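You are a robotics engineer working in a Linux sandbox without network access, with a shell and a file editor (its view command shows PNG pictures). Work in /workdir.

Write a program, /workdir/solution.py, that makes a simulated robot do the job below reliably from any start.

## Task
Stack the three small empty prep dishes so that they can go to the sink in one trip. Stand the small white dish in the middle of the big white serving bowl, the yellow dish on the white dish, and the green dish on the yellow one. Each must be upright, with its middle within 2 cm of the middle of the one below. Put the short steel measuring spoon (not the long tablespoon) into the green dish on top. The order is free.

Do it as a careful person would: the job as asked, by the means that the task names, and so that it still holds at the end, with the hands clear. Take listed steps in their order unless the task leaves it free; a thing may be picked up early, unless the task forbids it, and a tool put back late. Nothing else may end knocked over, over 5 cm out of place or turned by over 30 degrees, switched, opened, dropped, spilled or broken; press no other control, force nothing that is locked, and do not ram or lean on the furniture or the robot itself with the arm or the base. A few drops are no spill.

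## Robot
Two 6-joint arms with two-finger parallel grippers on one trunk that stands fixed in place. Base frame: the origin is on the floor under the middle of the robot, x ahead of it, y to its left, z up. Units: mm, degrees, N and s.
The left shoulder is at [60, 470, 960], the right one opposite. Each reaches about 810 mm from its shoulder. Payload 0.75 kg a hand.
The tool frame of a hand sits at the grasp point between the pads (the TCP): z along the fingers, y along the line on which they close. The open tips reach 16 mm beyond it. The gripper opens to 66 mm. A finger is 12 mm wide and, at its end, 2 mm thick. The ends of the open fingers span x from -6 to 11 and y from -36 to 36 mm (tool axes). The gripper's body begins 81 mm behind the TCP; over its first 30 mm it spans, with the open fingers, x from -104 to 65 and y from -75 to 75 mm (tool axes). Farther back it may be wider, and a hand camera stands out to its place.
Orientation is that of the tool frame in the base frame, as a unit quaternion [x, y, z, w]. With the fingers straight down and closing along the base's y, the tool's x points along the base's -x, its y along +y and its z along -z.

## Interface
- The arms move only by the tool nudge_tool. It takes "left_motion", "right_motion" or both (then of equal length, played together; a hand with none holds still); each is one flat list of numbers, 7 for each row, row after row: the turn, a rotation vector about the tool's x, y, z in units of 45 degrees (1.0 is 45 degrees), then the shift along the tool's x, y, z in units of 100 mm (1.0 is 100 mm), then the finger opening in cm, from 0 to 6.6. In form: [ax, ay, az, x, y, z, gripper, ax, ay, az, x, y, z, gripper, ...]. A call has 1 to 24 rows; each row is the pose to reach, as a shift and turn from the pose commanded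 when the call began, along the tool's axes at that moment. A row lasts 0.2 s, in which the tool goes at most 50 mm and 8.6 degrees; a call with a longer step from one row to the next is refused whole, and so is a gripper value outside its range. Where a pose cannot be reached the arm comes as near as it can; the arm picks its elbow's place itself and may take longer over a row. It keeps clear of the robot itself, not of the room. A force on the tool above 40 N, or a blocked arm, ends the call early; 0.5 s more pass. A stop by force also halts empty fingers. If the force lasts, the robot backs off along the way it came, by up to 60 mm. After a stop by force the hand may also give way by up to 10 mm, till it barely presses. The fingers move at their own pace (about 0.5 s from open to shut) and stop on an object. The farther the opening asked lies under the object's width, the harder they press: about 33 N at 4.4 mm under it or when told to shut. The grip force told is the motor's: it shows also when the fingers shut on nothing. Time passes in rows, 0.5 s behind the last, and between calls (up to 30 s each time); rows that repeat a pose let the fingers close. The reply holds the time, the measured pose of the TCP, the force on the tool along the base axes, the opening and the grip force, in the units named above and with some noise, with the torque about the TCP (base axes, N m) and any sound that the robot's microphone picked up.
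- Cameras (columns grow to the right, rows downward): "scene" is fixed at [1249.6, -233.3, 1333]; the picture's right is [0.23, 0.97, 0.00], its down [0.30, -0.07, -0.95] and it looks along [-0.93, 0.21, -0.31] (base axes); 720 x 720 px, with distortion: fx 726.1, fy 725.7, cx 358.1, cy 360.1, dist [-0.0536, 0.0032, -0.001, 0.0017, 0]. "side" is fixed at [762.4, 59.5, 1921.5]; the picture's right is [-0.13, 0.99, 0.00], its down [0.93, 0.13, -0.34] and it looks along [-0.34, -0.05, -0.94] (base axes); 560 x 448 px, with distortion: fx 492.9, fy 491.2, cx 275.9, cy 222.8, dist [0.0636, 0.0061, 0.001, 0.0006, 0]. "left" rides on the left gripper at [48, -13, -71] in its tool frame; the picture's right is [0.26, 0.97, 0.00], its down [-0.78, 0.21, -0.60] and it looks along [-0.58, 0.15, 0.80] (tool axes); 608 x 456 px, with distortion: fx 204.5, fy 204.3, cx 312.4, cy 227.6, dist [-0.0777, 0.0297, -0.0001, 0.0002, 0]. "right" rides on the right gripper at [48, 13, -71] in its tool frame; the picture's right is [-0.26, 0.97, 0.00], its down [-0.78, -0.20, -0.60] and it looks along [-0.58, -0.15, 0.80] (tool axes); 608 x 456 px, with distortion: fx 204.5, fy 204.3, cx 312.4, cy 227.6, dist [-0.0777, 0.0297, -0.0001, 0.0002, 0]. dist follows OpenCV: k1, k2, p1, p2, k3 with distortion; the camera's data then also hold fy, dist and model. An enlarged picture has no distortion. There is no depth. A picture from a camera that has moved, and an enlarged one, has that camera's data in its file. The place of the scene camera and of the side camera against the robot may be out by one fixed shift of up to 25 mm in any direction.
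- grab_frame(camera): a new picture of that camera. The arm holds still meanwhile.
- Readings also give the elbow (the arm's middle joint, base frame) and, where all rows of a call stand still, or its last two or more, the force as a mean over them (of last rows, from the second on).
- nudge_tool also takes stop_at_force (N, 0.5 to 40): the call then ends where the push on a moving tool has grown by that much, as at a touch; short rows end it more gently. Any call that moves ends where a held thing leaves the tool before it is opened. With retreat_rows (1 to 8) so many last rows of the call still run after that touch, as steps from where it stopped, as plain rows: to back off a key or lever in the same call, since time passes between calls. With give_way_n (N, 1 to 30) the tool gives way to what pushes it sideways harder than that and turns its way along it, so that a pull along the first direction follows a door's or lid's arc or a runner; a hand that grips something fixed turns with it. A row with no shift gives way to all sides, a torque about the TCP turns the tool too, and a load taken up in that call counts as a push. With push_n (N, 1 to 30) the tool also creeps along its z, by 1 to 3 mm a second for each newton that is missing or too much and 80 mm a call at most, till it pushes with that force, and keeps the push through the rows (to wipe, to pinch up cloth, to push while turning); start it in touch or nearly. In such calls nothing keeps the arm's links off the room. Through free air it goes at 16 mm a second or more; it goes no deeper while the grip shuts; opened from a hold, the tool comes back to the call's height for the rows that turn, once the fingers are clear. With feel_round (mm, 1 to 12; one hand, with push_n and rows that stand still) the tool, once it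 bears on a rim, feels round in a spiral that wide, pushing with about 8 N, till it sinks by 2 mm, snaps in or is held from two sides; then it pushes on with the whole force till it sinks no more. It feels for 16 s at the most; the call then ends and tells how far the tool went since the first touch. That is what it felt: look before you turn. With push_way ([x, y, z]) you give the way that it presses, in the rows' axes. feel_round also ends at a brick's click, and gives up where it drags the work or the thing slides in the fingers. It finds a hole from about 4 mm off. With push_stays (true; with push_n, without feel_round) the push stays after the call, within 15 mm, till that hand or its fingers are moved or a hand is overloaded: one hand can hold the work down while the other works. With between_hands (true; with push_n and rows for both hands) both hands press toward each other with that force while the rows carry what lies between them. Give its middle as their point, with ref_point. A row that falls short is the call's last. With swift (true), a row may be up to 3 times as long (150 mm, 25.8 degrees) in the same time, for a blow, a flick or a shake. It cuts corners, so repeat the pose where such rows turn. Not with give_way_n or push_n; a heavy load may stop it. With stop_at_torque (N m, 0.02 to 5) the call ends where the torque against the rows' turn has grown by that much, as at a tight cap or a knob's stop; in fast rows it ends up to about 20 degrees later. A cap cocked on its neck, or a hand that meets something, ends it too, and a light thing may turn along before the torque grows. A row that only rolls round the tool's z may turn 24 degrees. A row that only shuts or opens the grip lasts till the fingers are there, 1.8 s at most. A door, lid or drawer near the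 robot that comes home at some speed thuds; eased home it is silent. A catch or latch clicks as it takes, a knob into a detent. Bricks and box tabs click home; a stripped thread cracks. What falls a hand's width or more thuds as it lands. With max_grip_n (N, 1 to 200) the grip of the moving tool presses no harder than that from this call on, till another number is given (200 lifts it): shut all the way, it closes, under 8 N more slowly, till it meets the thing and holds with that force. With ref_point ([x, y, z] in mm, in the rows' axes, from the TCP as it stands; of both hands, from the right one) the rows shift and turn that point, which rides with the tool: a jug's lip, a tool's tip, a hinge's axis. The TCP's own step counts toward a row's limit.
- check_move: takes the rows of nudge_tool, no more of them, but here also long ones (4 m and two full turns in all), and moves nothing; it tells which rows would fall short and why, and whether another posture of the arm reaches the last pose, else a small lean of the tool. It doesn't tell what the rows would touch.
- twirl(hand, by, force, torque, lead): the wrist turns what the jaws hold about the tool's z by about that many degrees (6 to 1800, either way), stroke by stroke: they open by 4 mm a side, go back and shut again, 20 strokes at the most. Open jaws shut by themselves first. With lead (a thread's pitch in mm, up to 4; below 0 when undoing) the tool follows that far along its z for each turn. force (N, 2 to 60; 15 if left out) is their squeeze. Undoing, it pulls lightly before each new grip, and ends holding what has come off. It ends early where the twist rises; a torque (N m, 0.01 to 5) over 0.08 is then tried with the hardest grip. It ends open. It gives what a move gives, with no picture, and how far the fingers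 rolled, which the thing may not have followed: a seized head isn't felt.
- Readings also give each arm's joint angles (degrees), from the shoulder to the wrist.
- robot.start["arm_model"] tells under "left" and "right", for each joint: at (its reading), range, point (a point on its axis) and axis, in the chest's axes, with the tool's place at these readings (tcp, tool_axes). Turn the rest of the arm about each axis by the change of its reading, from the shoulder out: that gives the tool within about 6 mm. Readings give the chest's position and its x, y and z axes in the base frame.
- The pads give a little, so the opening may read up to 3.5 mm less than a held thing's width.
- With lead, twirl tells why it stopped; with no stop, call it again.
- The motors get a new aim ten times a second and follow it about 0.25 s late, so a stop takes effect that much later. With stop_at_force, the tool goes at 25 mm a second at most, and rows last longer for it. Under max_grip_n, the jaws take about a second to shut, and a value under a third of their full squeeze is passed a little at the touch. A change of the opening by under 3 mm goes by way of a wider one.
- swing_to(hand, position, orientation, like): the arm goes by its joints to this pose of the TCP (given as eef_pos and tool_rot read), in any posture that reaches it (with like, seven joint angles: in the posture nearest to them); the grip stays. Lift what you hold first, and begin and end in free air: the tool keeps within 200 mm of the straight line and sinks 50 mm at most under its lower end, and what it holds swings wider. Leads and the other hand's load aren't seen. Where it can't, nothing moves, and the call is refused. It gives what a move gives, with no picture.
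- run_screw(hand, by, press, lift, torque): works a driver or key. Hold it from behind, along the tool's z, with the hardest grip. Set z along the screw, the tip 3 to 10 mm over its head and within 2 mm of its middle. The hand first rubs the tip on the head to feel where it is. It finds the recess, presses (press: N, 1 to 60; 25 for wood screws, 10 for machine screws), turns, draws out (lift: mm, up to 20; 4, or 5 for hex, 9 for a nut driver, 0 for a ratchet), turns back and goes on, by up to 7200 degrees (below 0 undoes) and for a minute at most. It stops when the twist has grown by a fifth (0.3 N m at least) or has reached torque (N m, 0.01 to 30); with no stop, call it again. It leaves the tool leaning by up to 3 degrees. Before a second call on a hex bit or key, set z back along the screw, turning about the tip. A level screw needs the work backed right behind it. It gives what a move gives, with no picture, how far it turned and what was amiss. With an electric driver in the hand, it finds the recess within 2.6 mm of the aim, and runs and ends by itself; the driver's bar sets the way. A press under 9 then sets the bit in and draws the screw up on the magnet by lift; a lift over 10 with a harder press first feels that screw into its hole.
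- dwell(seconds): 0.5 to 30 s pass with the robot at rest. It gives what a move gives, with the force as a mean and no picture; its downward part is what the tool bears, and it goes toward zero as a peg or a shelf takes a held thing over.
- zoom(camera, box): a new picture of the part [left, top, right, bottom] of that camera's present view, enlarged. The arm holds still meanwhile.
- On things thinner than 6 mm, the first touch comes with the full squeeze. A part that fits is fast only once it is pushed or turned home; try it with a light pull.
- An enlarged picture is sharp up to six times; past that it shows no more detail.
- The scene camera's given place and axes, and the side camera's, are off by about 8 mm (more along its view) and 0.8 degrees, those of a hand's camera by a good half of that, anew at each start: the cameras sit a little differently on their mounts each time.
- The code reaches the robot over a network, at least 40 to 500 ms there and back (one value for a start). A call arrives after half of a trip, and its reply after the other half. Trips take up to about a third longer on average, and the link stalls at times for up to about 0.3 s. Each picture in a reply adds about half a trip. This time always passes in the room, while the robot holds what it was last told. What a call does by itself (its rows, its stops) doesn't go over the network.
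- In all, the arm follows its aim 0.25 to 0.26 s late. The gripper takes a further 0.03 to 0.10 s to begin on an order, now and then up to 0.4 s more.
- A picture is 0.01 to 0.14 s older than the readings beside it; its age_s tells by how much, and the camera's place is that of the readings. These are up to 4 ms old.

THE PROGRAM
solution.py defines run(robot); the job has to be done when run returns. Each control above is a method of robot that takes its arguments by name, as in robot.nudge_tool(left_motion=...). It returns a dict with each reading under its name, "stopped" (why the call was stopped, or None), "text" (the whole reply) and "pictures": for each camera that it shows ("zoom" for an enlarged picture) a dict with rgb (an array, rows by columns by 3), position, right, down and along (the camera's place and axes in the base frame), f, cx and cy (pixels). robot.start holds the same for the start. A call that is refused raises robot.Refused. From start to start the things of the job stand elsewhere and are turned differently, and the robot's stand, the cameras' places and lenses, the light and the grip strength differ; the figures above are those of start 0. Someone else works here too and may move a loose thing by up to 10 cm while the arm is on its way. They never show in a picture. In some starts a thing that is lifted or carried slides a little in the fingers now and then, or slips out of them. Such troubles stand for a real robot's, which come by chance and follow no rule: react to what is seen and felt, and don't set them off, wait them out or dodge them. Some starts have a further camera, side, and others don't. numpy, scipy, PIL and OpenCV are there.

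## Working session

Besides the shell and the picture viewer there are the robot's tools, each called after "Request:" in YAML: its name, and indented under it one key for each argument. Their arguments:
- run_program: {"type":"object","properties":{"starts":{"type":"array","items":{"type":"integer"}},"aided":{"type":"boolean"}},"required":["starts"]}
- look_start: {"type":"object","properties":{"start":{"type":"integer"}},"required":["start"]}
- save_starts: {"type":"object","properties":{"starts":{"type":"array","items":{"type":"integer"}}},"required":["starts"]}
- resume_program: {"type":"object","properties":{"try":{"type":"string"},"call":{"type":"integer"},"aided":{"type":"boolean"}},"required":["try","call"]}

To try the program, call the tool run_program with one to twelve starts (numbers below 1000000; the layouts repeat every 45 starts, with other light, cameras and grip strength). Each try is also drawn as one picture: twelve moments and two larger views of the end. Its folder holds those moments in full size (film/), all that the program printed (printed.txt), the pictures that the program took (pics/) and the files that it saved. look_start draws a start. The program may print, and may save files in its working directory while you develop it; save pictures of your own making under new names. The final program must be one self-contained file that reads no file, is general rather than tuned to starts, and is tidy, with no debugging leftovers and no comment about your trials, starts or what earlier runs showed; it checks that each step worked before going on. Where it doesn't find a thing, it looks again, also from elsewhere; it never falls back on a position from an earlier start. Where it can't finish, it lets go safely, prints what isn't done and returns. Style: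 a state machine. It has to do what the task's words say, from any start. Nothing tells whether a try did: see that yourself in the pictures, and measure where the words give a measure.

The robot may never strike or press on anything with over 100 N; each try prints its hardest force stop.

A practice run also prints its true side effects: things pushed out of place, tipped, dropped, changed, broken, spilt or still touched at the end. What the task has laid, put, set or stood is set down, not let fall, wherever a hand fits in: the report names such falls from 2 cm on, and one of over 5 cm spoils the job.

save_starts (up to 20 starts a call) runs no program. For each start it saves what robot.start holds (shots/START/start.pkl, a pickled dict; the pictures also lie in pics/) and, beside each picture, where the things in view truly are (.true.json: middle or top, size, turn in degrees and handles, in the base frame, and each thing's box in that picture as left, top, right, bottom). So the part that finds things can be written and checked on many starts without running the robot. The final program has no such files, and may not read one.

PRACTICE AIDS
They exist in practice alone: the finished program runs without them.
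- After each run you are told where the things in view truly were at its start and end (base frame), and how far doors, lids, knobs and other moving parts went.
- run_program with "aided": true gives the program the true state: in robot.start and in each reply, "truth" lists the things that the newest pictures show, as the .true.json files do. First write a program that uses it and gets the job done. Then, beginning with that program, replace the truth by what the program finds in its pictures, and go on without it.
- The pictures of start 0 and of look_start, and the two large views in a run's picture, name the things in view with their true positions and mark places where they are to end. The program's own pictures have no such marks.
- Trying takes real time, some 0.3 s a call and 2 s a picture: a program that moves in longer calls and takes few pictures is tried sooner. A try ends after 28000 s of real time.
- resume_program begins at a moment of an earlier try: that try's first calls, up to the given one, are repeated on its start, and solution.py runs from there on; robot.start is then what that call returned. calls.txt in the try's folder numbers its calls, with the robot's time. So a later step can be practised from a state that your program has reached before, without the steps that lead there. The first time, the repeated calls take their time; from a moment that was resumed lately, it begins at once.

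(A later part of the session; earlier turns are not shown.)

```bash
cd /workdir; cat src/d_vision.py; cat src/e_search.py | head -150
```

```text
# ------------------------------------------------------------------------------------------ vision

# How strongly a step in red, green and blue, and any step in brightness, speaks for an edge of a thing.
EDGE = {"white": (-0.5, -0.5, 1.0, 0.7), "bowl": (-0.5, -0.5, 1.0, 0.4), "yellow": (0.4, 0.4, -0.8, 0.0),
        "green": (-1.3, 0.8, -0.1, 0.0), "bright": (0.4, 0.4, 0.2, 0.0), "dark": (-0.4, -0.4, -0.2, 0.0)}
RIM_ROUNDING, FOOT_RADIUS, SHOULDER_RADIUS, GLAZE_RADIUS = 2.5, 42.5, 43.3, 42.0


def ramp(value, low, high):
    return np.clip((value - low) / (high - low), 0, 1)


class View:
    """A picture with its camera, and a record of what stands in the way."""

    def __init__(self, picture, correction=np.eye(4), arm=None):
        self.arm = arm  # that bears the camera
        self.rgb = cv2.GaussianBlur(np.asarray(picture["rgb"], np.float32), (0, 0), 0.7)
        camera = shift(np.array(picture["position"], float))
        camera[:3, :3] = np.array([picture["right"], picture["down"], picture["along"]]).T
        self.camera = correction @ camera
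        self.focal = np.array([picture["f"], picture.get("fy", picture["f"])])
        self.centre = np.array([picture["cx"], picture["cy"]])
        self.distortion = list(picture.get("dist", np.zeros(5)))[:4]
        self.depth = np.full(self.rgb.shape[:2], 1e5, np.float32)
        self.counter = np.array([1.3, 1.07, 0.63])

    @property
    def eye(self):
        return place(self.camera)

    def project(self, points):
        local = (points - self.eye) @ self.camera[:3, :3]
        x, y = np.moveaxis(np.clip(local[..., :2] / np.maximum(local[..., 2:], 1e-3), -2.5, 2.5), -1, 0)
        k1, k2, p1, p2 = self.distortion
        r = x * x + y * y
        gain = 1 + k1 * np.minimum(r, 4) + k2 * np.minimum(r, 4) ** 2
        return np.stack([x * gain + 2 * p1 * x * y + p2 * (r + 2 * x * x),
                         y * gain + 2 * p2 * x * y + p1 * (r + 2 * y * y)], -1) * self.focal + self.centre

    @staticmethod
    def sample(image, pixels):
        pixels = pixels.astype(np.float32).reshape(len(pixels), -1, 2)
        return cv2.remap(image, pixels[..., 0], pixels[..., 1], cv2.INTER_LINEAR, borderMode=cv2.BORDER_REPLICATE)

    def sees(self, points):
        pixels, size = self.project(points), np.array(self.depth.shape[::-1])
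        column, row = np.moveaxis(np.clip(pixels, 0, size - 1).astype(int), -1, 0)
        return ((pixels > 3) & (pixels < size - 4)).all(-1) & (norm(points - self.eye) < self.depth[row, column])

    def frame(self, points):
        """The part of the picture that holds these points: left, top, right, bottom."""
        pixels, size = self.project(points), np.array(self.depth.shape[::-1])
        low = np.clip(pixels.min(0), 0, size - 30)
        return [int(value) for value in (*low, *np.clip(pixels.max(0), low + 30, size))]

    def cover(self, points, wholly=False):
        """Note that the convex body with these corners hides what lies behind it, or all within its outline."""
        mask = np.zeros(self.depth.shape, np.uint8)
        cv2.fillConvexPoly(mask, cv2.convexHull(self.project(points).astype(np.int32)), 1)
        mask = cv2.dilate(mask, np.ones((7, 7), np.uint8)) > 0
        self.depth[mask] = np.minimum(self.depth[mask], 0 if wholly else norm(points - self.eye).mean())

    def cover_fingers(self, tool, opening):
        for finger in finger_corners(opening, np.arange(0, 80, 8)):
            for near, far in zip(finger, finger[1:]):
                self.cover(apply(tool, np.vstack([near, far])))


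def edge_set(points, tangents, outward, look, keep=slice(None)):
    return np.hstack([points, tangents, outward, np.tile(EDGE[look], (len(points), 1))])[keep]


def outline(name, eye):
    """The edges of a dish or the bowl as seen from eye, in its own frame."""
    distance, height = norm(eye * FLAT), eye[2]
    radial = (turn(UP, bearing(eye) + 2.5) @ AROUND)[:, :3, 0]
    tangent = np.cross(UP, radial)

    def contour(radius, z, toward):
        middle = radial * radius + z * UP
        side = unit(np.cross(tangent, middle - eye))
        side *= np.sign((side * toward).sum(1))[:, None]
        return middle + RIM_ROUNDING * side, tangent, side

    near = radial @ eye > (BOWL_RADIUS if name == "bowl" else DISH_RADIUS)
    outward = radial - UP * np.where(near, 1, -1)[:, None] * np.sign(height)
    if name == "bowl":
        return edge_set(*contour(BOWL_RADIUS - RIM_ROUNDING, -RIM_ROUNDING, outward), name)
    edges = [edge_set(*contour(FOOT_RADIUS - RIM_ROUNDING, RIM_ROUNDING - DISH_HEIGHT, radial - UP), name,
                      near != (height < -DISH_HEIGHT))]
    if name == "white":
        edges.append(edge_set(*contour(DISH_WALL, -RIM_ROUNDING, radial + UP), name, near != (height > 0)))
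        edges.append(edge_set(*contour(DISH_WALL, -RIM_ROUNDING, UP - radial), "bright", near & (height > 5)))
    else:
        inward = UP * np.where(near, 1, -1)[:, None] - radial
        edges.append(edge_set(radial * GLAZE_RADIUS, tangent, inward, name, near | (height > 0.35 * distance)))
    if distance > DISH_RADIUS + 15:
        z = np.r_[-4, -7, np.linspace(-14, 4 - DISH_HEIGHT, 9)]
        radius = np.interp(z, [-DISH_HEIGHT, -10, -8], [FOOT_RADIUS, SHOULDER_RADIUS, DISH_RADIUS])
        for side in (-1, 1):
            normal = turn(UP, bearing(eye) + side * np.degrees(np.arccos(radius / distance)))[:, :3, 0]
            points = normal * radius[:, None] + z[:, None] * UP
            at_rim = points + (eye - points) * (-z / np.maximum(height - z, 1))[:, None]
            edges.append(edge_set(points, np.tile(UP, (len(z), 1)), normal, name,
                                  (norm(at_rim * FLAT) > DISH_RADIUS - 0.5) | (height < 0)))
    return np.vstack(edges)


def fingertip_outline(view, tool, opening):
    """The edges of both fingertips in the tool frame."""
    edges = []
    for finger in finger_corners(opening, np.array([0, 24])):
        corners = finger.reshape(-1, 3)
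        hull = cv2.convexHull(view.project(apply(tool, corners)).astype(np.float32), returnPoints=False)[:, 0]
        for a, b in zip(corners[hull], corners[np.roll(hull, 1)]):
            if max(a[2], b[2]) > FINGERTIP[2] - 1:
                points = a + (b - a) * np.linspace(0.12, 0.88, int(norm(b - a) / 1.5))[:, None]
                edges.append(edge_set(points, 0 * points + b - a, points - corners.mean(0), "dark"))
    return np.vstack(edges)


def edge_offsets(view, pose, edges, reach):
    """Search across each edge: its normal in the picture, the pixels to the best step, and how clear that is."""
    points, tangents, outward = (edges[:, i:i + 3] for i in (0, 3, 6))
    pixels = view.project(apply(pose, points))
    along = unit(view.project(apply(pose, points + 0.2 * unit(tangents))) - pixels)
    across = along[:, ::-1] * [1, -1]
    across *= np.sign(((view.project(apply(pose, points + 0.2 * unit(outward))) - pixels) * across).sum(1))[:, None]
    steps = np.arange(-reach - 1.5, reach + 1.6, 0.5)
    line = pixels[:, None] + across[:, None] * steps[:, None]
    profile = sum(view.sample(view.rgb, line + along[:, None] * side) for side in (-1.5, 0, 1.5)) / 3
    change = (profile[:, :-4] - profile[:, 4:]) / (profile.mean((1, 2), keepdims=True) + 10)
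    response = (change / view.counter * edges[:, None, 9:12]).sum(2) + edges[:, 12:] * np.abs(change.mean(2))
    left, middle, right, steps = response[:, :-2], response[:, 1:-1], response[:, 2:], steps[3:-3]
    peaks = np.maximum(middle, 0) * (middle >= left) * (middle >= right)
    best = np.arange(len(edges)), (peaks * np.exp(-(steps / reach) ** 2)).argmax(1)
    fine = (right - left)[best] / np.maximum((2 * middle - left - right)[best], 1e-6) / 4
    return across, steps[best[1]] + np.clip(fine, -0.5, 0.5), peaks[best] ** 2 / (peaks[best] ** 2 + 0.06 ** 2)


@dataclass
class Sighting:
    pose: np.ndarray
    quality: float  # the share of the visible outline that lies on an edge in the picture
    score: float
    doubt: np.ndarray = None  # the covariance of the pose, as a twist


def fit_edges(view, edges_for, guess, doubt, start, reaches=(8, 6, 4, 3, 2, 2)):
    """Move an outline from start onto the picture's edges. doubt: mm and degrees by which guess may be off."""
    stiffness = np.repeat([doubt[0], np.radians(doubt[1])], 3) ** -2.0
    pose = start
    for reach in reaches:
        edges = edges_for(pose)
        if len(edges) < 14:
            return None
        across, offset, clarity = edge_offsets(view, pose, edges, reach)
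        points = apply(pose, edges[:, :3])
        moves = [*np.eye(3), *[np.cross(axis, points - place(pose)) / 50 for axis in np.eye(3)]]
        slopes = np.stack([((view.project(points + 0.1 * move) - view.project(points)) * across).sum(1) for move in moves], 1)
        slopes *= [10, 10, 10, 500, 500, 500]
        back, spread, step = twist(pose, guess), max(reach / 3, 0.6), np.zeros(6)
        for width in (3, 1.5, 1, 1):
            weight = clarity / (1 + ((offset - slopes @ step) / (width * spread)) ** 2) ** 2 / (2 * spread) ** 2
            covariance = np.linalg.inv(slopes.T * weight @ slopes + np.diag(stiffness))
            step = covariance @ (slopes.T * weight @ offset + stiffness * back)
        pose = moved(pose, step)
    support = (clarity * np.exp(-((offset - slopes @ step) / 1.2) ** 2)).sum()
    return Sighting(pose, support / len(edges), support / (len(edges) + 12) - 0.01 * stiffness @ (back - step) ** 2, covariance)


def best_fit(view, edges_for, guess, doubt, step):
    """The best fit from starts all round the guess, so many mm from it, and then all round that fit."""
    offsets = step * np.vstack([np.zeros(3), np.eye(3), -np.eye(3), 1.2 * (np.mgrid[:2, :2, :2].reshape(3, -1).T * 2 - 1)])
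    best = Sighting(guess, 0.0, 0.0)
    for _ in range(2):
        fits = [fit_edges(view, edges_for, guess, doubt, shift(offset) @ best.pose) for offset in offsets]
        best = max([best, *filter(None, fits)], key=lambda fit: fit.score)
    return best


def track(view, name, guess, millimetres=10.0, degrees=4.0, bowl=None):
    """Measure a dish or the bowl near its guessed pose; a dish in the bowl also by the bowl, which is so far from it."""
    def edges_for(pose):
        eye = place(relative(pose, view.camera))
        edges = outline(name, eye)
        if bowl is not None:
            edges = np.vstack([edges, outline("bowl", eye - bowl) + np.r_[bowl, np.zeros(10)]])
        return edges[view.sees(apply(pose, edges[:, :3]))]

    return best_fit(view, edges_for, guess, (millimetres, degrees), min(0.6 * millimetres, 7))


def track_held(view, name, guess, tool):
    """Measure a dish in the fingers, between which it may have swung round."""
    hinge, fits = tool @ shift(FINGERTIP - 8 * UP), []
    for angle in (0, -9, -18, 9):
        fits.append(track(view, name, hinge @ turn(LEFT, angle) @ np.linalg.inv(hinge) @ guess, 6, 6))
        if fits[-1].quality > 0.65:
            break
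    return max(fits, key=lambda fit: fit.score)


def fingertips(view, tool, opening):
    """Where the picture shows the tool to be."""
    edges = fingertip_outline(view, tool, opening)
    return best_fit(view, lambda pose: edges, tool, (6, 0.01), 4)


# ------------------------------------------------------------------------------------------ search

WORK_AREA = (180, 830), (-640, 640)
CLEAR_SIGHT = 680.0  # how far a hand's camera shows small things well


def blur(image, sigma):
    return cv2.GaussianBlur(image, (0, 0), sigma)


def scatter(states, spread, count):
    """These states and so many more round each of them."""
    noise = np.random.default_rng(0).normal(size=(count,) + np.atleast_2d(states).shape)
    return np.vstack([states, *(states + spread * noise)])


def summit(score, states, steps):
    """The best state that can be climbed to from the better of these states, and its score."""
    for scale in np.geomspace(1, 0.2, 5):
        best = states[np.argsort(-score(states))[:int(np.sqrt(len(states)) / 3)]]
        states = scatter(best, scale * np.array(steps), 30)
    scores = score(states)
    return states[scores.argmax()], scores.max()


def counter_grid(step, area=WORK_AREA):
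    """Points on the counter, as rows along x and columns along y."""
    (x0, x1), (y0, y1) = area
    return np.stack(np.broadcast_arrays(*np.ogrid[x0:x1:step, y0:y1:step], COUNTER), -1)


def counter_colour(view):
    """The counter's colour in this camera, free of its brightness."""
    points = counter_grid(12, ((330, 720), (-420, 420))).reshape(-1, 3)
    colours = view.sample(view.rgb, view.project(points[view.sees(points)]))[:, 0] + 3
    return np.median(colours / colours.mean(1, keepdims=True), 0)


def colour_maps(view):
    """How surely each pixel is white, yellow, green or bare counter, judged against the counter's colour."""
    red, green, blue = np.moveaxis(np.log((view.rgb + 3) / view.counter), -1, 0)
    light = view.rgb.mean(2) / np.percentile(view.rgb.mean(2), 85)
    white = ramp(blue - red, 0.04, 0.16) * ramp(blue - red, 0.8, 0.6) * ramp(green - red, 0.32, 0.2)
    maps = {"white": white * ramp(light, 0.15, 0.3), "bowl": white * ramp(light, 0.45, 0.65),
            "yellow": ramp(red - blue, 0.5, 0.9), "green": ramp(green - red, 0.18, 0.35),
            "bare": ramp(np.abs(blue - red), 0.45, 0.35) * ramp(np.abs(green - red), 0.18, 0.13) * ramp(light, 0.25, 0.4)}
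    return {colour: share.astype(np.float32) for colour, share in maps.items()}


def ring(radius, z, degrees):
    return turn(UP, np.array(degrees, float))[:, :3, 0] * radius + z * UP


def colour_match(view, name, poses):
    """How well the colours fit a dish or the bowl in each of these poses, with its mouth in view."""
    maps = colour_maps(view)
    facing = poses @ turn(UP, bearing(place(relative(poses, view.camera))))

    def share(colour, *rings):
        points = apply(facing, np.vstack(rings))
        seen = view.sees(points)
        values = view.sample(maps[colour], view.project(points))
        return np.where(seen.mean(1) > 0.35, (values * seen).sum(1) / np.maximum(seen.sum(1), 1), 0.5)

    far, near = range(90, 271, 30), range(-60, 61, 20)
    if name == "bowl":
        inside = share("bowl", ring(108, 0, range(0, 360, 15)), ring(75, 0, range(0, 360, 30)))
        return inside * (1 - share("white", ring(142, 0, far), ring(142, -BOWL_HEIGHT, near)))
    wall = share(name, *[ring(43, z, range(-50, 51, 25)) for z in (-8, -22, -36)])
    beyond = share(name, ring(57, 0, far), ring(57, -DISH_HEIGHT, near))
    if name == "white":
        wall *= 1 - np.minimum(2 * sum(share(other, ring(44, -3, range(-100, 101, 20))) for other in DISHES[1:]), 1)
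    return share("white", ring(30, 0, range(0, 360, 40))) * wall * (1 - beyond)


def search(view, name, level, slack=10.0, area=WORK_AREA):
    """Find a dish or the bowl anywhere in the picture, its rim near this level; None if it is not there."""
    middles = counter_grid(12 if name == "bowl" else 7, area).reshape(-1, 3) * FLAT + level * UP
    middles = middles[view.sees(middles[:, None] + ring(BOWL_RADIUS * (name == "bowl"), 0, range(0, 360, 30))).mean(1) > 0.4]
    if not len(middles):
        return None
    match, found = colour_match(view, name, shift(middles)), []
    for _ in range(3):
        if match.max() < 0.35:
            break
        middle = middles[match.argmax()]
        match[norm(middles - middle) < 40] = 0
        seen = track(view, name, shift(middle), slack, 4)
        seen.score *= colour_match(view, name, seen.pose[None])[0]
        if seen.score > 0.25 and abs(seen.pose[2, 3] - level) < 3 * slack and lean(seen.pose) < 12:
            found.append(seen)
    return max(found, key=lambda seen: seen.score, default=None)


def tipped_dish(states):
    """Poses of a dish, from its middle, the bearing of its mouth and the degrees by which it leans."""
    return shift(states[:, :3]) @ turn(UP, states[:, 3]) @ turn(LEFT, states[:, 4]) @ shift(DISH_HEIGHT / 2 * UP)


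def search_tipped(view, name, bowl):
    """Find a dish that leans or lies on its side, on the counter or in the bowl; None if there is none."""
    def score(states):
        poses = tipped_dish(states)
        x, y, height = place(relative(poses, view.camera)).T
        lowest = apply(poses, DISH_POINTS)[..., 2].min(1) - COUNTER
        afloat = np.where(apart(poses, bowl) < BOWL_RADIUS - 15, np.minimum(lowest, 0), lowest)
        return colour_match(view, name, poses) * ramp(height / np.hypot(x, y), 0.1, 0.3) * ramp(np.abs(afloat), 40, 10)

    middles = (counter_grid(16).reshape(-1, 1, 3) + np.outer([45, 85, 125], UP)).reshape(-1, 3)
    middles = middles[view.sees(middles) & ((middles[:, 2] < COUNTER + 50) | (apart(shift(middles), bowl) < BOWL_RADIUS))]
    if not len(middles):
        return None
    coloured = view.sample(colour_maps(view)[name], view.project(middles[:, None] + DISH_POINTS * 0.6 + 14 * UP)).mean(1)
    states = np.array([[*middle, heading, tilt] for middle in middles[np.argsort(-coloured)[:150]]
                       for heading in range(0, 360, 24) for tilt in (25, 45, 65, 85)])
    state, match = summit(score, states, [5, 5, 5, 8, 8])
    if match < 0.35:
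        return None
    guesses = shift(np.outer([-0.2, -0.1, 0, 0.1], state[:3] - view.eye)) @ tipped_dish(state[None])
    seen = max((track(view, name, guess, 12, 12) for guess in guesses), key=lambda seen: seen.score)
    seen.score *= colour_match(view, name, seen.pose[None])[0]
    return seen if seen.score > 0.45 else None


STATIONS = np.r_[SPOON_SECTIONS[:3, 0], -54:27:4, SPOON_SECTIONS[8:, 0]]
ON_HEAD = np.r_[STATIONS, STATIONS[::-1]] > 27
HEAD_POINTS = SPOON_HEAD + np.vstack([ring(radius, 0, range(0, 360, 180 // radius)) for radius in (2, 5, 9)])
BESIDE_HANDLE = np.vstack([along_handle(np.arange(-60.0, 20, 10)) + side * LEFT for side in (-13, 13)])
HALO_POINTS = np.vstack([SPOON_HEAD + ring(25, 0, range(-135, 136, 30)), BESIDE_HANDLE])


def sharpness(view):
    """How much the brightness changes from pixel to pixel."""
    grey = np.log(view.rgb + 8).mean(2)
    return blur(np.abs(grey - blur(grey, 1.5)), 1.5)


def spoon_outline(poses, eye):
    """The outline of the spoon in each of these poses, as seen from eye."""
    height, *axes = (np.interp(STATIONS, SPOON_SECTIONS[:, 0], column) for column in SPOON_SECTIONS.T[1:])
    middles, axes = np.c_[STATIONS, 0 * height, height], np.c_[0 * height, *axes]
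    across = unit(np.cross(place(relative(poses, shift(eye))) - 10 * UP, AHEAD))[:, None]
    left, right = (middles + axes * unit(axes * np.minimum(side * across, [0, 1, -1e-6])) for side in (1, -1))
    return apply(poses, np.concatenate([left, right[:, ::-1]], 1))


def lying_spoon(states, eye):
    """Poses of the spoon on the counter, from its head's x and y, per cent more distance from eye, bearing and roll."""
    x, y, farther, heading, roll = np.moveaxis(states, -1, 0)
    sin, cos = np.sin(np.radians(roll)), np.cos(np.radians(roll))
```

```bash
cd /workdir; sed -n 150,290p src/e_search.py; cat src/c_plan.py
```

```text
    sin, cos = np.sin(np.radians(roll)), np.cos(np.radians(roll))
    head = np.stack([x, y, COUNTER + np.hypot(SPOON_HEAD_AXES[1] * sin, SPOON_HEAD[2] * cos)], -1)
    return (shift(head + (head - eye) * farther[..., None] / 100) @ turn(UP, heading)
            @ turn(LEFT, -4 * np.minimum(1 - cos, 1)) @ turn(AHEAD, roll) @ shift(-SPOON_HEAD))


class SpoonFinder:
    """Steel mirrors what is round it, so only the run of its edges and its glints tell the spoon."""

    def __init__(self, view):
        self.view, self.bare, colours = view, colour_maps(view)["bare"], np.log(view.rgb + 8)
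        self.blue = colours[..., 2].copy()
        channels = np.dstack([colours.mean(2), 1.5 * (self.blue - colours[..., 0])])
        slope = (cv2.Sobel(channels, -1, 1, 0) + 1j * cv2.Sobel(channels, -1, 0, 1)) / 8
        # The way of an edge as a complex number of twice its angle, alike for a rise and a fall.
        grain = -(slope ** 2).sum(2) / ((np.abs(slope) ** 2).sum(2) + 0.03 ** 2) * (view.depth > CLEAR_SIGHT)
        self.fine = np.dstack([grain.real, grain.imag]).astype(np.float32)
        self.coarse = blur(self.fine, 1.5)

    def at(self, image, points):
        return self.view.sample(image, self.view.project(points))

    def trace(self, grain, curves):
        """The way of the picture's edges along each curve, and that of the curve itself, mirrored."""
        pixels = self.view.project(curves)
        inside = ((pixels > 2) & (pixels < np.array(grain.shape[1::-1]) - 3)).all(-1)
        return self.view.sample(grain, pixels) @ [1, 1j] * inside, (unit(np.gradient(pixels, axis=1)) @ [1, -1j]) ** 2

    @staticmethod
    def closure(edges, ways):
        """How well the edges follow a loop; streaks that all run one way count for nothing."""
        return (edges * (ways - ways.mean(1, keepdims=True))).real.mean(1)

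    def match(self, poses, grain):
        """How well head and handle both lie on edges, with no more of them beside the handle."""
        edges, ways = self.trace(grain, spoon_outline(poses, self.view.eye))
        beside = (self.at(grain, apply(poses, BESIDE_HANDLE)) @ [1, 1j]).mean(1) * ways[:, ~ON_HEAD].mean(1)
        handle = (edges * ways).real[:, ~ON_HEAD].mean(1) - 0.7 * np.maximum(beside.real, 0)
        head = self.closure(edges[:, ON_HEAD], ways[:, ON_HEAD])
        return (head + handle) / 2 - np.abs(head - handle) / 4

    def likeness(self, pose):
        """How much a head in this pose glints, and how bare the counter is round the spoon."""
        head, halo = apply(pose, HEAD_POINTS), apply(pose, HALO_POINTS)
        shine = self.at(self.blue, head).max() - np.median(self.at(self.blue, halo))
        return (0.5 + 0.5 * ramp(shine, 0.1, 0.45)) * ramp(self.at(self.bare, halo).mean(), 0.3, 0.7)

    def heads(self, area):
        """Places where the head may be, with the spoon's roll: small rings for a flat one, glints for one on its side."""
        grid = counter_grid(3, area) + SPOON_HEAD[2] * UP
        seen = self.view.sees(grid) & (norm(grid - self.view.eye) < CLEAR_SIGHT)
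        bare = ramp(blur(np.where(seen, self.at(self.bare, grid), 0.7), 7), 0.3, 0.7) * seen
        rings, sharp = np.zeros(seen.shape), self.at(sharpness(self.view), grid) * seen
        for row in np.flatnonzero(seen.any(1)):
            rings[row] = self.closure(*self.trace(self.coarse, grid[row, :, None] + ring(16, 2, range(0, 360, 18))))
        for signs, count, rolls in ((rings * bare, 10, [0]), ((blur(sharp, 1.5) - blur(sharp, 6)) * bare ** 2, 5, [-90, 90])):
            peaks = (signs == cv2.dilate(signs, np.ones((7, 7)))) & (signs > 0)
            yield from product(grid[peaks][np.argsort(-signs[peaks])][:count], rolls)

    def lying(self, grain):
        """A score for the states of a spoon on the counter."""
        def score(states):
            return self.match(lying_spoon(states, self.view.eye), grain) - np.abs(states[:, 4]) / 3000 - (states[:, 2] / 40) ** 2
        return score

    def refine(self, state):
        """The best fit near this state; a spoon that has rolled over is given as if it lay flat."""
        rolled = bool(state[4])
        state, quality = summit(self.lying(self.fine), scatter(state, [9, 9, 3, 5, 15 * rolled], 7000), [1.5, 1.5, 1.5, 1.5, 6 * rolled])
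        pose = lying_spoon(state, self.view.eye)
        flat = shift(apply(pose, SPOON_PINCH[None])[0] * FLAT + COUNTER * UP) @ turn(UP, state[3]) @ shift(-SPOON_PINCH * FLAT)
        return Sighting(flat, quality, quality * self.likeness(pose))

    def search(self, area):
        """What looks like the spoon on this part of the counter, the best first."""
        starts = []
        for (x, y, _), roll in self.heads(area):
            states = np.array([[x, y, 0, heading, roll] for heading in range(0, 360, 4)])
            state, score = summit(self.lying(self.coarse), scatter(states, [3, 3, 0, 2, 0], 3), [2, 2, 0, 2, 0])
            starts.append((score * self.likeness(lying_spoon(state, self.view.eye)), state))
        best = sorted(starts, key=lambda start: -start[0])[:5]
        return sorted((self.refine(state) for _, state in best), key=lambda seen: -seen.score)

    def track(self, guess):
        """Measure the spoon near its guessed pose."""
        x, y, _ = apply(guess, SPOON_HEAD[None])[0]
        return max((self.refine(np.array([x, y, 0, bearing(guess[:3, 0]), roll])) for roll in (0, -90, 90)), key=lambda seen: seen.score)

    def on_edge(self, flat):
        """The pose of a spoon that has rolled on edge in the fingers, still level, from the one it would have if flat."""
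        slide, heading, roll = scatter(np.array([[0, -15, -90], [0, 15, 90]]), [3, 3, 6], 1000).T
        poses = flat @ shift(SPOON_PINCH + slide[:, None] * AHEAD) @ turn(UP, heading) @ turn(AHEAD, roll) @ shift(-SPOON_PINCH)
        return poses[self.match(poses, self.fine).argmax()]


def glint(view, dish):
    """How much sharp contrast there is in a dish's mouth: little on bare glaze, much on steel."""
    mouth = apply(dish, np.vstack([ring(radius, 0, range(0, 360, 2)) for radius in range(2, 33)]))
    return np.ptp(np.percentile(view.sample(sharpness(view), view.project(mouth)), [50, 99]))


class Clutter:
    """A map of where the counter is bare (0), taken up (1) or not seen yet (NaN)."""
    STEP = 5

    def __init__(self):
        self.grid = counter_grid(self.STEP)
        self.taken = np.full(self.grid.shape[:2], np.nan, np.float32)
        self.seen_from = np.full(self.grid.shape[:2], CLEAR_SIGHT)

    def add(self, view):
        """Take over what this view shows, unless it has been seen from much nearer."""
        grey = np.log(view.rgb.mean(2) + 8)
        wiry = ramp(np.abs(grey - blur(grey, 2)), 0.04, 0.08)
        taken = cv2.dilate(np.maximum(1 - colour_maps(view)["bare"], wiry), np.ones((3, 3)))
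        distance = norm(self.grid - view.eye)
        seen = view.sees(self.grid) & (distance < np.minimum(1.2 * self.seen_from, CLEAR_SIGHT))
        self.taken[seen], self.seen_from[seen] = view.sample(taken, view.project(self.grid))[seen], distance[seen]

    def crowded(self, radius, unseen):
        """For each cell, the worst within so many mm."""
        disc = cv2.getStructuringElement(cv2.MORPH_ELLIPSE, (2 * int(radius / self.STEP) + 1,) * 2)
        return cv2.dilate(cv2.blur(np.nan_to_num(self.taken, nan=unseen), (3, 3)), disc)

    def under(self, points):
        """How likely each set of points is to meet something that lies on the counter."""
        cells = np.clip((points - self.grid[0, 0])[..., :2] / self.STEP + 0.5, 0, np.array(self.taken.shape) - 1).astype(int)
        return (self.crowded(10, 0.3)[cells[..., 0], cells[..., 1]] * ramp(points[..., 2] - COUNTER, 80, 55)).max(-1)

    def free_spots(self, radius):
        return self.grid[self.crowded(radius, 1.0) < 0.5]


# ---------------------------------------------------------------------------------------- planning

APPROACH_OPENING, HOVER = 30.0, 40.0
UNFIT = 100.0  # a plan that costs this much breaks a limit
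AROUND = turn(UP, np.arange(0, 360, 5))
SPOON_PINCH = along_handle(np.array(-27.0))
BOWL_PULL, STAGGER = 41.0, 7.0
BOWL_GRIPS = shift([119, 0, -18]) @ turn(LEFT, 195) @ turn(UP, [-90, 90]) @ shift(-FINGERTIP)


def box_points(low, high):
    grid = np.stack(np.meshgrid(*[np.linspace(a, b, int((b - a) / 16) + 2) for a, b in zip(low, high)]), -1).reshape(-1, 3)
    return grid[(np.isclose(grid, low) | np.isclose(grid, high)).sum(1) >= 2]


def body_points(hand):
    """The edges of the gripper's rail, camera, camera arm, motor and wrist in the tool frame."""
    y = -13 * SIDE[hand]
    boxes = [((-20, -75, -96), (20, 75, -79)), ((45, y - 10, -88), (65, y + 10, -67)), ((20, y - 10, -98), (55, y + 10, -88)),
             ((-110, -25, -135), (-60, 25, -95)), ((-32, -35, -220), (32, 35, -92))]
    return np.vstack([box_points(*box) for box in boxes])


def finger_corners(opening, behind):
    """For each finger, the four corners of its section at these distances behind the tip."""
    flanks = np.maximum(-1.5 - 0.35 * behind, -29), 8.4 + 0.2 * behind
    faces = 0.35 + 0.1 * behind, np.minimum(2.4 + 0.44 * behind, 23)
    return np.array([[[x, side * (opening / 2 + y), FINGERTIP[2] - behind] for x in flanks for y in faces]
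                     for side in (-1, 1)]).transpose(0, 3, 1, 2)


def section_distance(section):
    """Distance to the wall of a round thing, as a table over radius and height."""
    wall = np.vstack([np.linspace(a, b, 40) for a, b in zip(section, section[1:])])
    return cKDTree(wall).query(np.moveaxis(np.mgrid[0:190, -160:60], 0, -1))[0] - 3


BODY = {hand: body_points(hand) for hand in HANDS}
FINGERS = finger_corners(APPROACH_OPENING, np.array([0, 8, 16, 26, 38, 50, 65])).reshape(-1, 3)
WALL_DISTANCE = {"bowl": section_distance(BOWL_SECTION), "dish": section_distance(DISH_SECTION)}
DISH_POINTS = apply(AROUND[::6], np.array([[DISH_RADIUS, 0, 0], [DISH_WALL, 0, -DISH_HEIGHT]])).reshape(-1, 3)
BOWL_POINTS = apply(AROUND[::2], np.insert(BOWL_SECTION, 1, 0, 1)).reshape(-1, 3)
SPOON_POINTS = np.vstack([SPOON_HEAD + SPOON_HEAD_AXES * np.vstack([AROUND[::6, :3, 0], -UP]), along_handle(np.arange(-62.0, 27, 8))])


def shape_points(name):
    return {"spoon": SPOON_POINTS, "bowl": BOWL_POINTS}.get(name, DISH_POINTS)


def shape_parts(name):
    """The shape in convex pieces."""
    return np.split(SPOON_POINTS, [13]) if name == "spoon" else [shape_points(name)]


def clearance(points, things):
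    """The least distance of each set of points from the walls of these bowls and dishes."""
    least = np.full(points.shape[:-2], 60.0)
    for name, pose in things.items():
        if name != "spoon":
            local = points - place(pose)
            radius = np.clip(np.hypot(local[..., 0], local[..., 1]) + 0.5, 0, 189).astype(int)
            height = np.clip(local[..., 2] + 160.5, 0, 219).astype(int)
            least = np.minimum(least, WALL_DISTANCE["bowl" if name == "bowl" else "dish"][radius, height].min(-1))
    return least


def clear_of_bowl(name, pose, bowl):
    """The level shift that brings a thing beside the bowl out from under its flare."""
    away = (place(pose) - place(bowl)) * FLAT
    overlap = BOWL_RADIUS + 10 - norm((apply(pose, shape_points(name)) - place(bowl)) * FLAT).min()
    return unit(away) * max(overlap, 0) * (norm(away) > 105 and pose[2, 3] < RESTING_LEVEL[name] + 20)


def backed_off(arm, tool, axis, height):
    """The tool withdrawn from a thing: along the thing's axis till it is out of its mouth, then upward."""
    out = np.minimum(height, HOVER)[..., None] * (axis - UP)
    return arm.raised(shift(out * FLAT) @ tool, height + out[..., 2])


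def squeeze(room, tight, ample):
    """A cost that grows as the room shrinks from ample to tight, and leaps if there is less."""
    return (np.maximum(ample - room, 0) / (ample - tight)) ** 2 + UNFIT * (room < tight) * (1 + (tight - room) / 10)


def posture_cost(arm, poses):
    joints = arm.joints(poses)
    margin = np.degrees(np.minimum(joints - JOINT_RANGE[0], JOINT_RANGE[1] - joints)).min(-1)
    spare = STRETCH - norm(arm.wrist(poses))
    return (3 * squeeze(spare, 0, 50) + 4 * squeeze(spare, 0, 18) + squeeze(margin, 0, 12)
            + 0.1 * joints[..., 5] ** 2 + 0.3 * joints[..., 3] ** 2)


def grips(name):
    """Tool poses in the frame of a thing that hold it, each with a cost.

    A dish is pinched by its wall; fingers that lie deep and aslant on its curve tend to wedge it round.
    The spoon is pinched where its handle is wide and low, for there it does not roll over; the fingertips
    touch the counter and the camera looks at its head.
    """
    options = []
    if name == "spoon":
        for tilt in range(-30, 41, 10):
            for roll in (-16, -8, 0, 8, 16):
                tool = turn(AHEAD, roll) @ turn(LEFT, tilt) @ turn(AHEAD, 180)
                tip = (SPOON_PINCH + 4 * tool[:3, 2]) * FLAT + 5 * abs(tool[2, 0]) * UP
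                options.append((shift(tip) @ tool @ shift(-FINGERTIP), (tilt / 20) ** 2 + (roll / 8) ** 2))
    else:
        for side in (-1, 1):
            for tilt in range(10, 56, 3):
                for depth in (18, 15, 12):
                    tip = np.array([depth * np.tan(np.radians(tilt)) / 2, side * DISH_WALL, -depth])
                    wedge = (depth + 12 * np.sin(np.radians(tilt))) / np.cos(np.radians(tilt)) ** 2 / (2 * DISH_WALL)
                    cost = ((tilt - 10) / 30) ** 2 + (max(wedge - 0.46, 0) / 0.18) ** 2 + ((18 - depth) / 5) ** 2
                    options.append((shift(tip) @ turn(LEFT, 180 - tilt) @ shift(-FINGERTIP), cost))
    return sorted(options, key=lambda option: option[1])


def stagger(name, things):
    """The level direction in which a thing's weight should lie off the middle of its support.

    A dish's foot is hardly wider than the mouth below, so it never covers all of it, and a load toward the
    gap tips it in. Small steps that all go the same way keep the load away from every gap.
    """
    support = SUPPORT[name]
    if support == "bowl":
        return np.zeros(3)
    way = 2 * unit((SHOULDER["left"] - place(things[support])) * FLAT)
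    return unit(way + (place(things[support]) - place(things["white"])) * FLAT)


def seat(name, things):
    """The pose in which a dish is to stand in the stack."""
    return shift(place(things[SUPPORT[name]]) + SEAT[SUPPORT[name]] * UP + STAGGER * stagger(name, things))


def berths(name, things):
    """The poses, with their costs, in which a thing may be let go on its support."""
    if name != "spoon":
        options = [(gap * UP, gap / 2) for gap in (0, 4, 8)]
        if SUPPORT[name] == "bowl":
            options += [(8 * unit((SHOULDER[hand] - place(things["bowl"])) * FLAT) + 4 * UP, 7.0) for hand in HANDS]
        offsets, costs = zip(*options)
        return (seat(name, things) @ shift(offsets)[:, None] @ AROUND).reshape(-1, 4, 4), np.repeat(costs, len(AROUND))
    poses, costs = [], []
    crosswise = 2 * (AROUND[:, :3, 0] @ stagger(name, things) - 0.15) ** 2
    for pitch in (38, 48, 58):
        for roll in range(-180, 180, 20):
            lying = shift([13, 0, 20 - DISH_DEPTH]) @ turn(LEFT, pitch) @ turn(AHEAD, roll) @ shift(-SPOON_HEAD)
            poses.append(shift(place(things[SUPPORT[name]])) @ AROUND @ lying)
            costs.append(((pitch - 38) / 14) ** 2 + min(abs(roll) / 35, 2) ** 2 + crosswise)
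    return np.concatenate(poses), np.concatenate(costs)


def stances(name, pose):
    """The poses that a thing cannot be told from, with their costs."""
    if name == "spoon":
        return pose @ shift(SPOON_PINCH) @ turn(UP, [-8, 0, 8]) @ shift(-SPOON_PINCH), np.array([2.0, 0.0, 2.0])
    return pose @ AROUND, np.zeros(len(AROUND))


def landings(name, pose):
    """The poses in which a thing may be let go on the counter; if need be, a dish comes down on the edge of its foot."""
    poses, costs = stances(name, pose)
    leans, edge = np.arange(0.0, 1 if name == "spoon" else 19, 6), np.array([-DISH_WALL, 0, -DISH_HEIGHT])
    poses = poses @ (shift(edge) @ turn(LEFT, -leans) @ shift(-edge))[:, None]
    return poses.reshape(-1, 4, 4), (costs + leans[:, None]).ravel()


class Planner:
    """Chooses tool poses that the arm reaches well and whose way down from above is free."""

    def __init__(self, arms, things, clutter):
        self.arms, self.things, self.clutter = arms, things, clutter
        self.shunned = []  # places where the fingers have met something unseen

    def crowding(self, arm, name, tools, grip):
        heights, resting = np.array([0.0, 12, 25, 40, 60, 85, 120]), tools[0] @ np.linalg.inv(grip)
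        tipped = name in DISHES and lean(resting) > 20
        ways = backed_off(arm, tools[:, None], resting[:3, 2] if tipped else UP, heights)
        others = {other: pose for other, pose in self.things.items() if other != name}
        body, fingers = apply(ways, BODY[arm.hand]), apply(ways, FINGERS)
        load = apply(ways[:, 1:] @ np.linalg.inv(grip), shape_points(name)) + clear_of_bowl(name, resting, self.things["bowl"])
        room = np.minimum(clearance(body, others), body[..., 2].min(-1) - COUNTER - 5).min(1)
        cost = 4 * squeeze(room, 3, 22) + 2 * squeeze(clearance(fingers, others).min(1), 2, 14)
        cost += squeeze(clearance(load, {} if tipped else others).min(1), 0, 6) + 4 * self.clutter.under(body[:, 0])
        if name in DISHES:
            cost += 6 * ramp(self.clutter.under(fingers[:, 0]), 0.3, 0.8)
        return cost + 12 * sum(norm(place(tools) - spot) < 35 for spot in self.shunned)

    def cheapest(self, arm, name, grip, poses, costs, limit=UNFIT):
        """The best tool pose that holds the thing by this grip in one of these poses, and its cost."""
        tools = poses @ grip
        near = (norm(arm.wrist(tools)) < STRETCH + (0 if limit <= UNFIT else np.inf)) & (tools[:, 2, 2] < 0)
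        if not near.any():
            return None, np.inf
        tools = tools[near]
        costs = costs[near] + posture_cost(arm, tools)
        order, best = np.argsort(costs), (None, np.inf)
        for batch in np.split(order, range(12, len(order), 12)):
            if not costs[batch[0]] < min(best[1], limit):
                break
            total = costs[batch] + self.crowding(arm, name, tools[batch], grip)
            if total.min() < min(best[1], limit):
                best = tools[batch[total.argmin()]], total.min()
        return best

    def transfer(self, name, start, goals):
        """The cheapest way to take a thing from start to one of the goals: cost, hand, grip, pick pose."""
        best = (UNFIT, None, None, None)
        for arm in self.arms.values():
            for grip, cost in grips(name):
                pick, more = self.cheapest(arm, name, grip, *stances(name, start), best[0] - cost)
                if cost + more < best[0]:
                    cost += more + self.cheapest(arm, name, grip, *goals, best[0] - cost - more)[1]
                    if cost < best[0]:
                        best = (cost, arm.hand, grip, pick)
        return best

    def forecast(self, names):
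        """What it costs to stack these things in turn, as far as their places are known."""
        things, total = dict(self.things), 0.0
        planner = Planner(self.arms, things, self.clutter)
        for name in names:
            if name in things:
                total += min(planner.transfer(name, things[name], berths(name, things))[0], 25.0)
            if name != "spoon":
                things[name] = seat(name, things)
        return total
```

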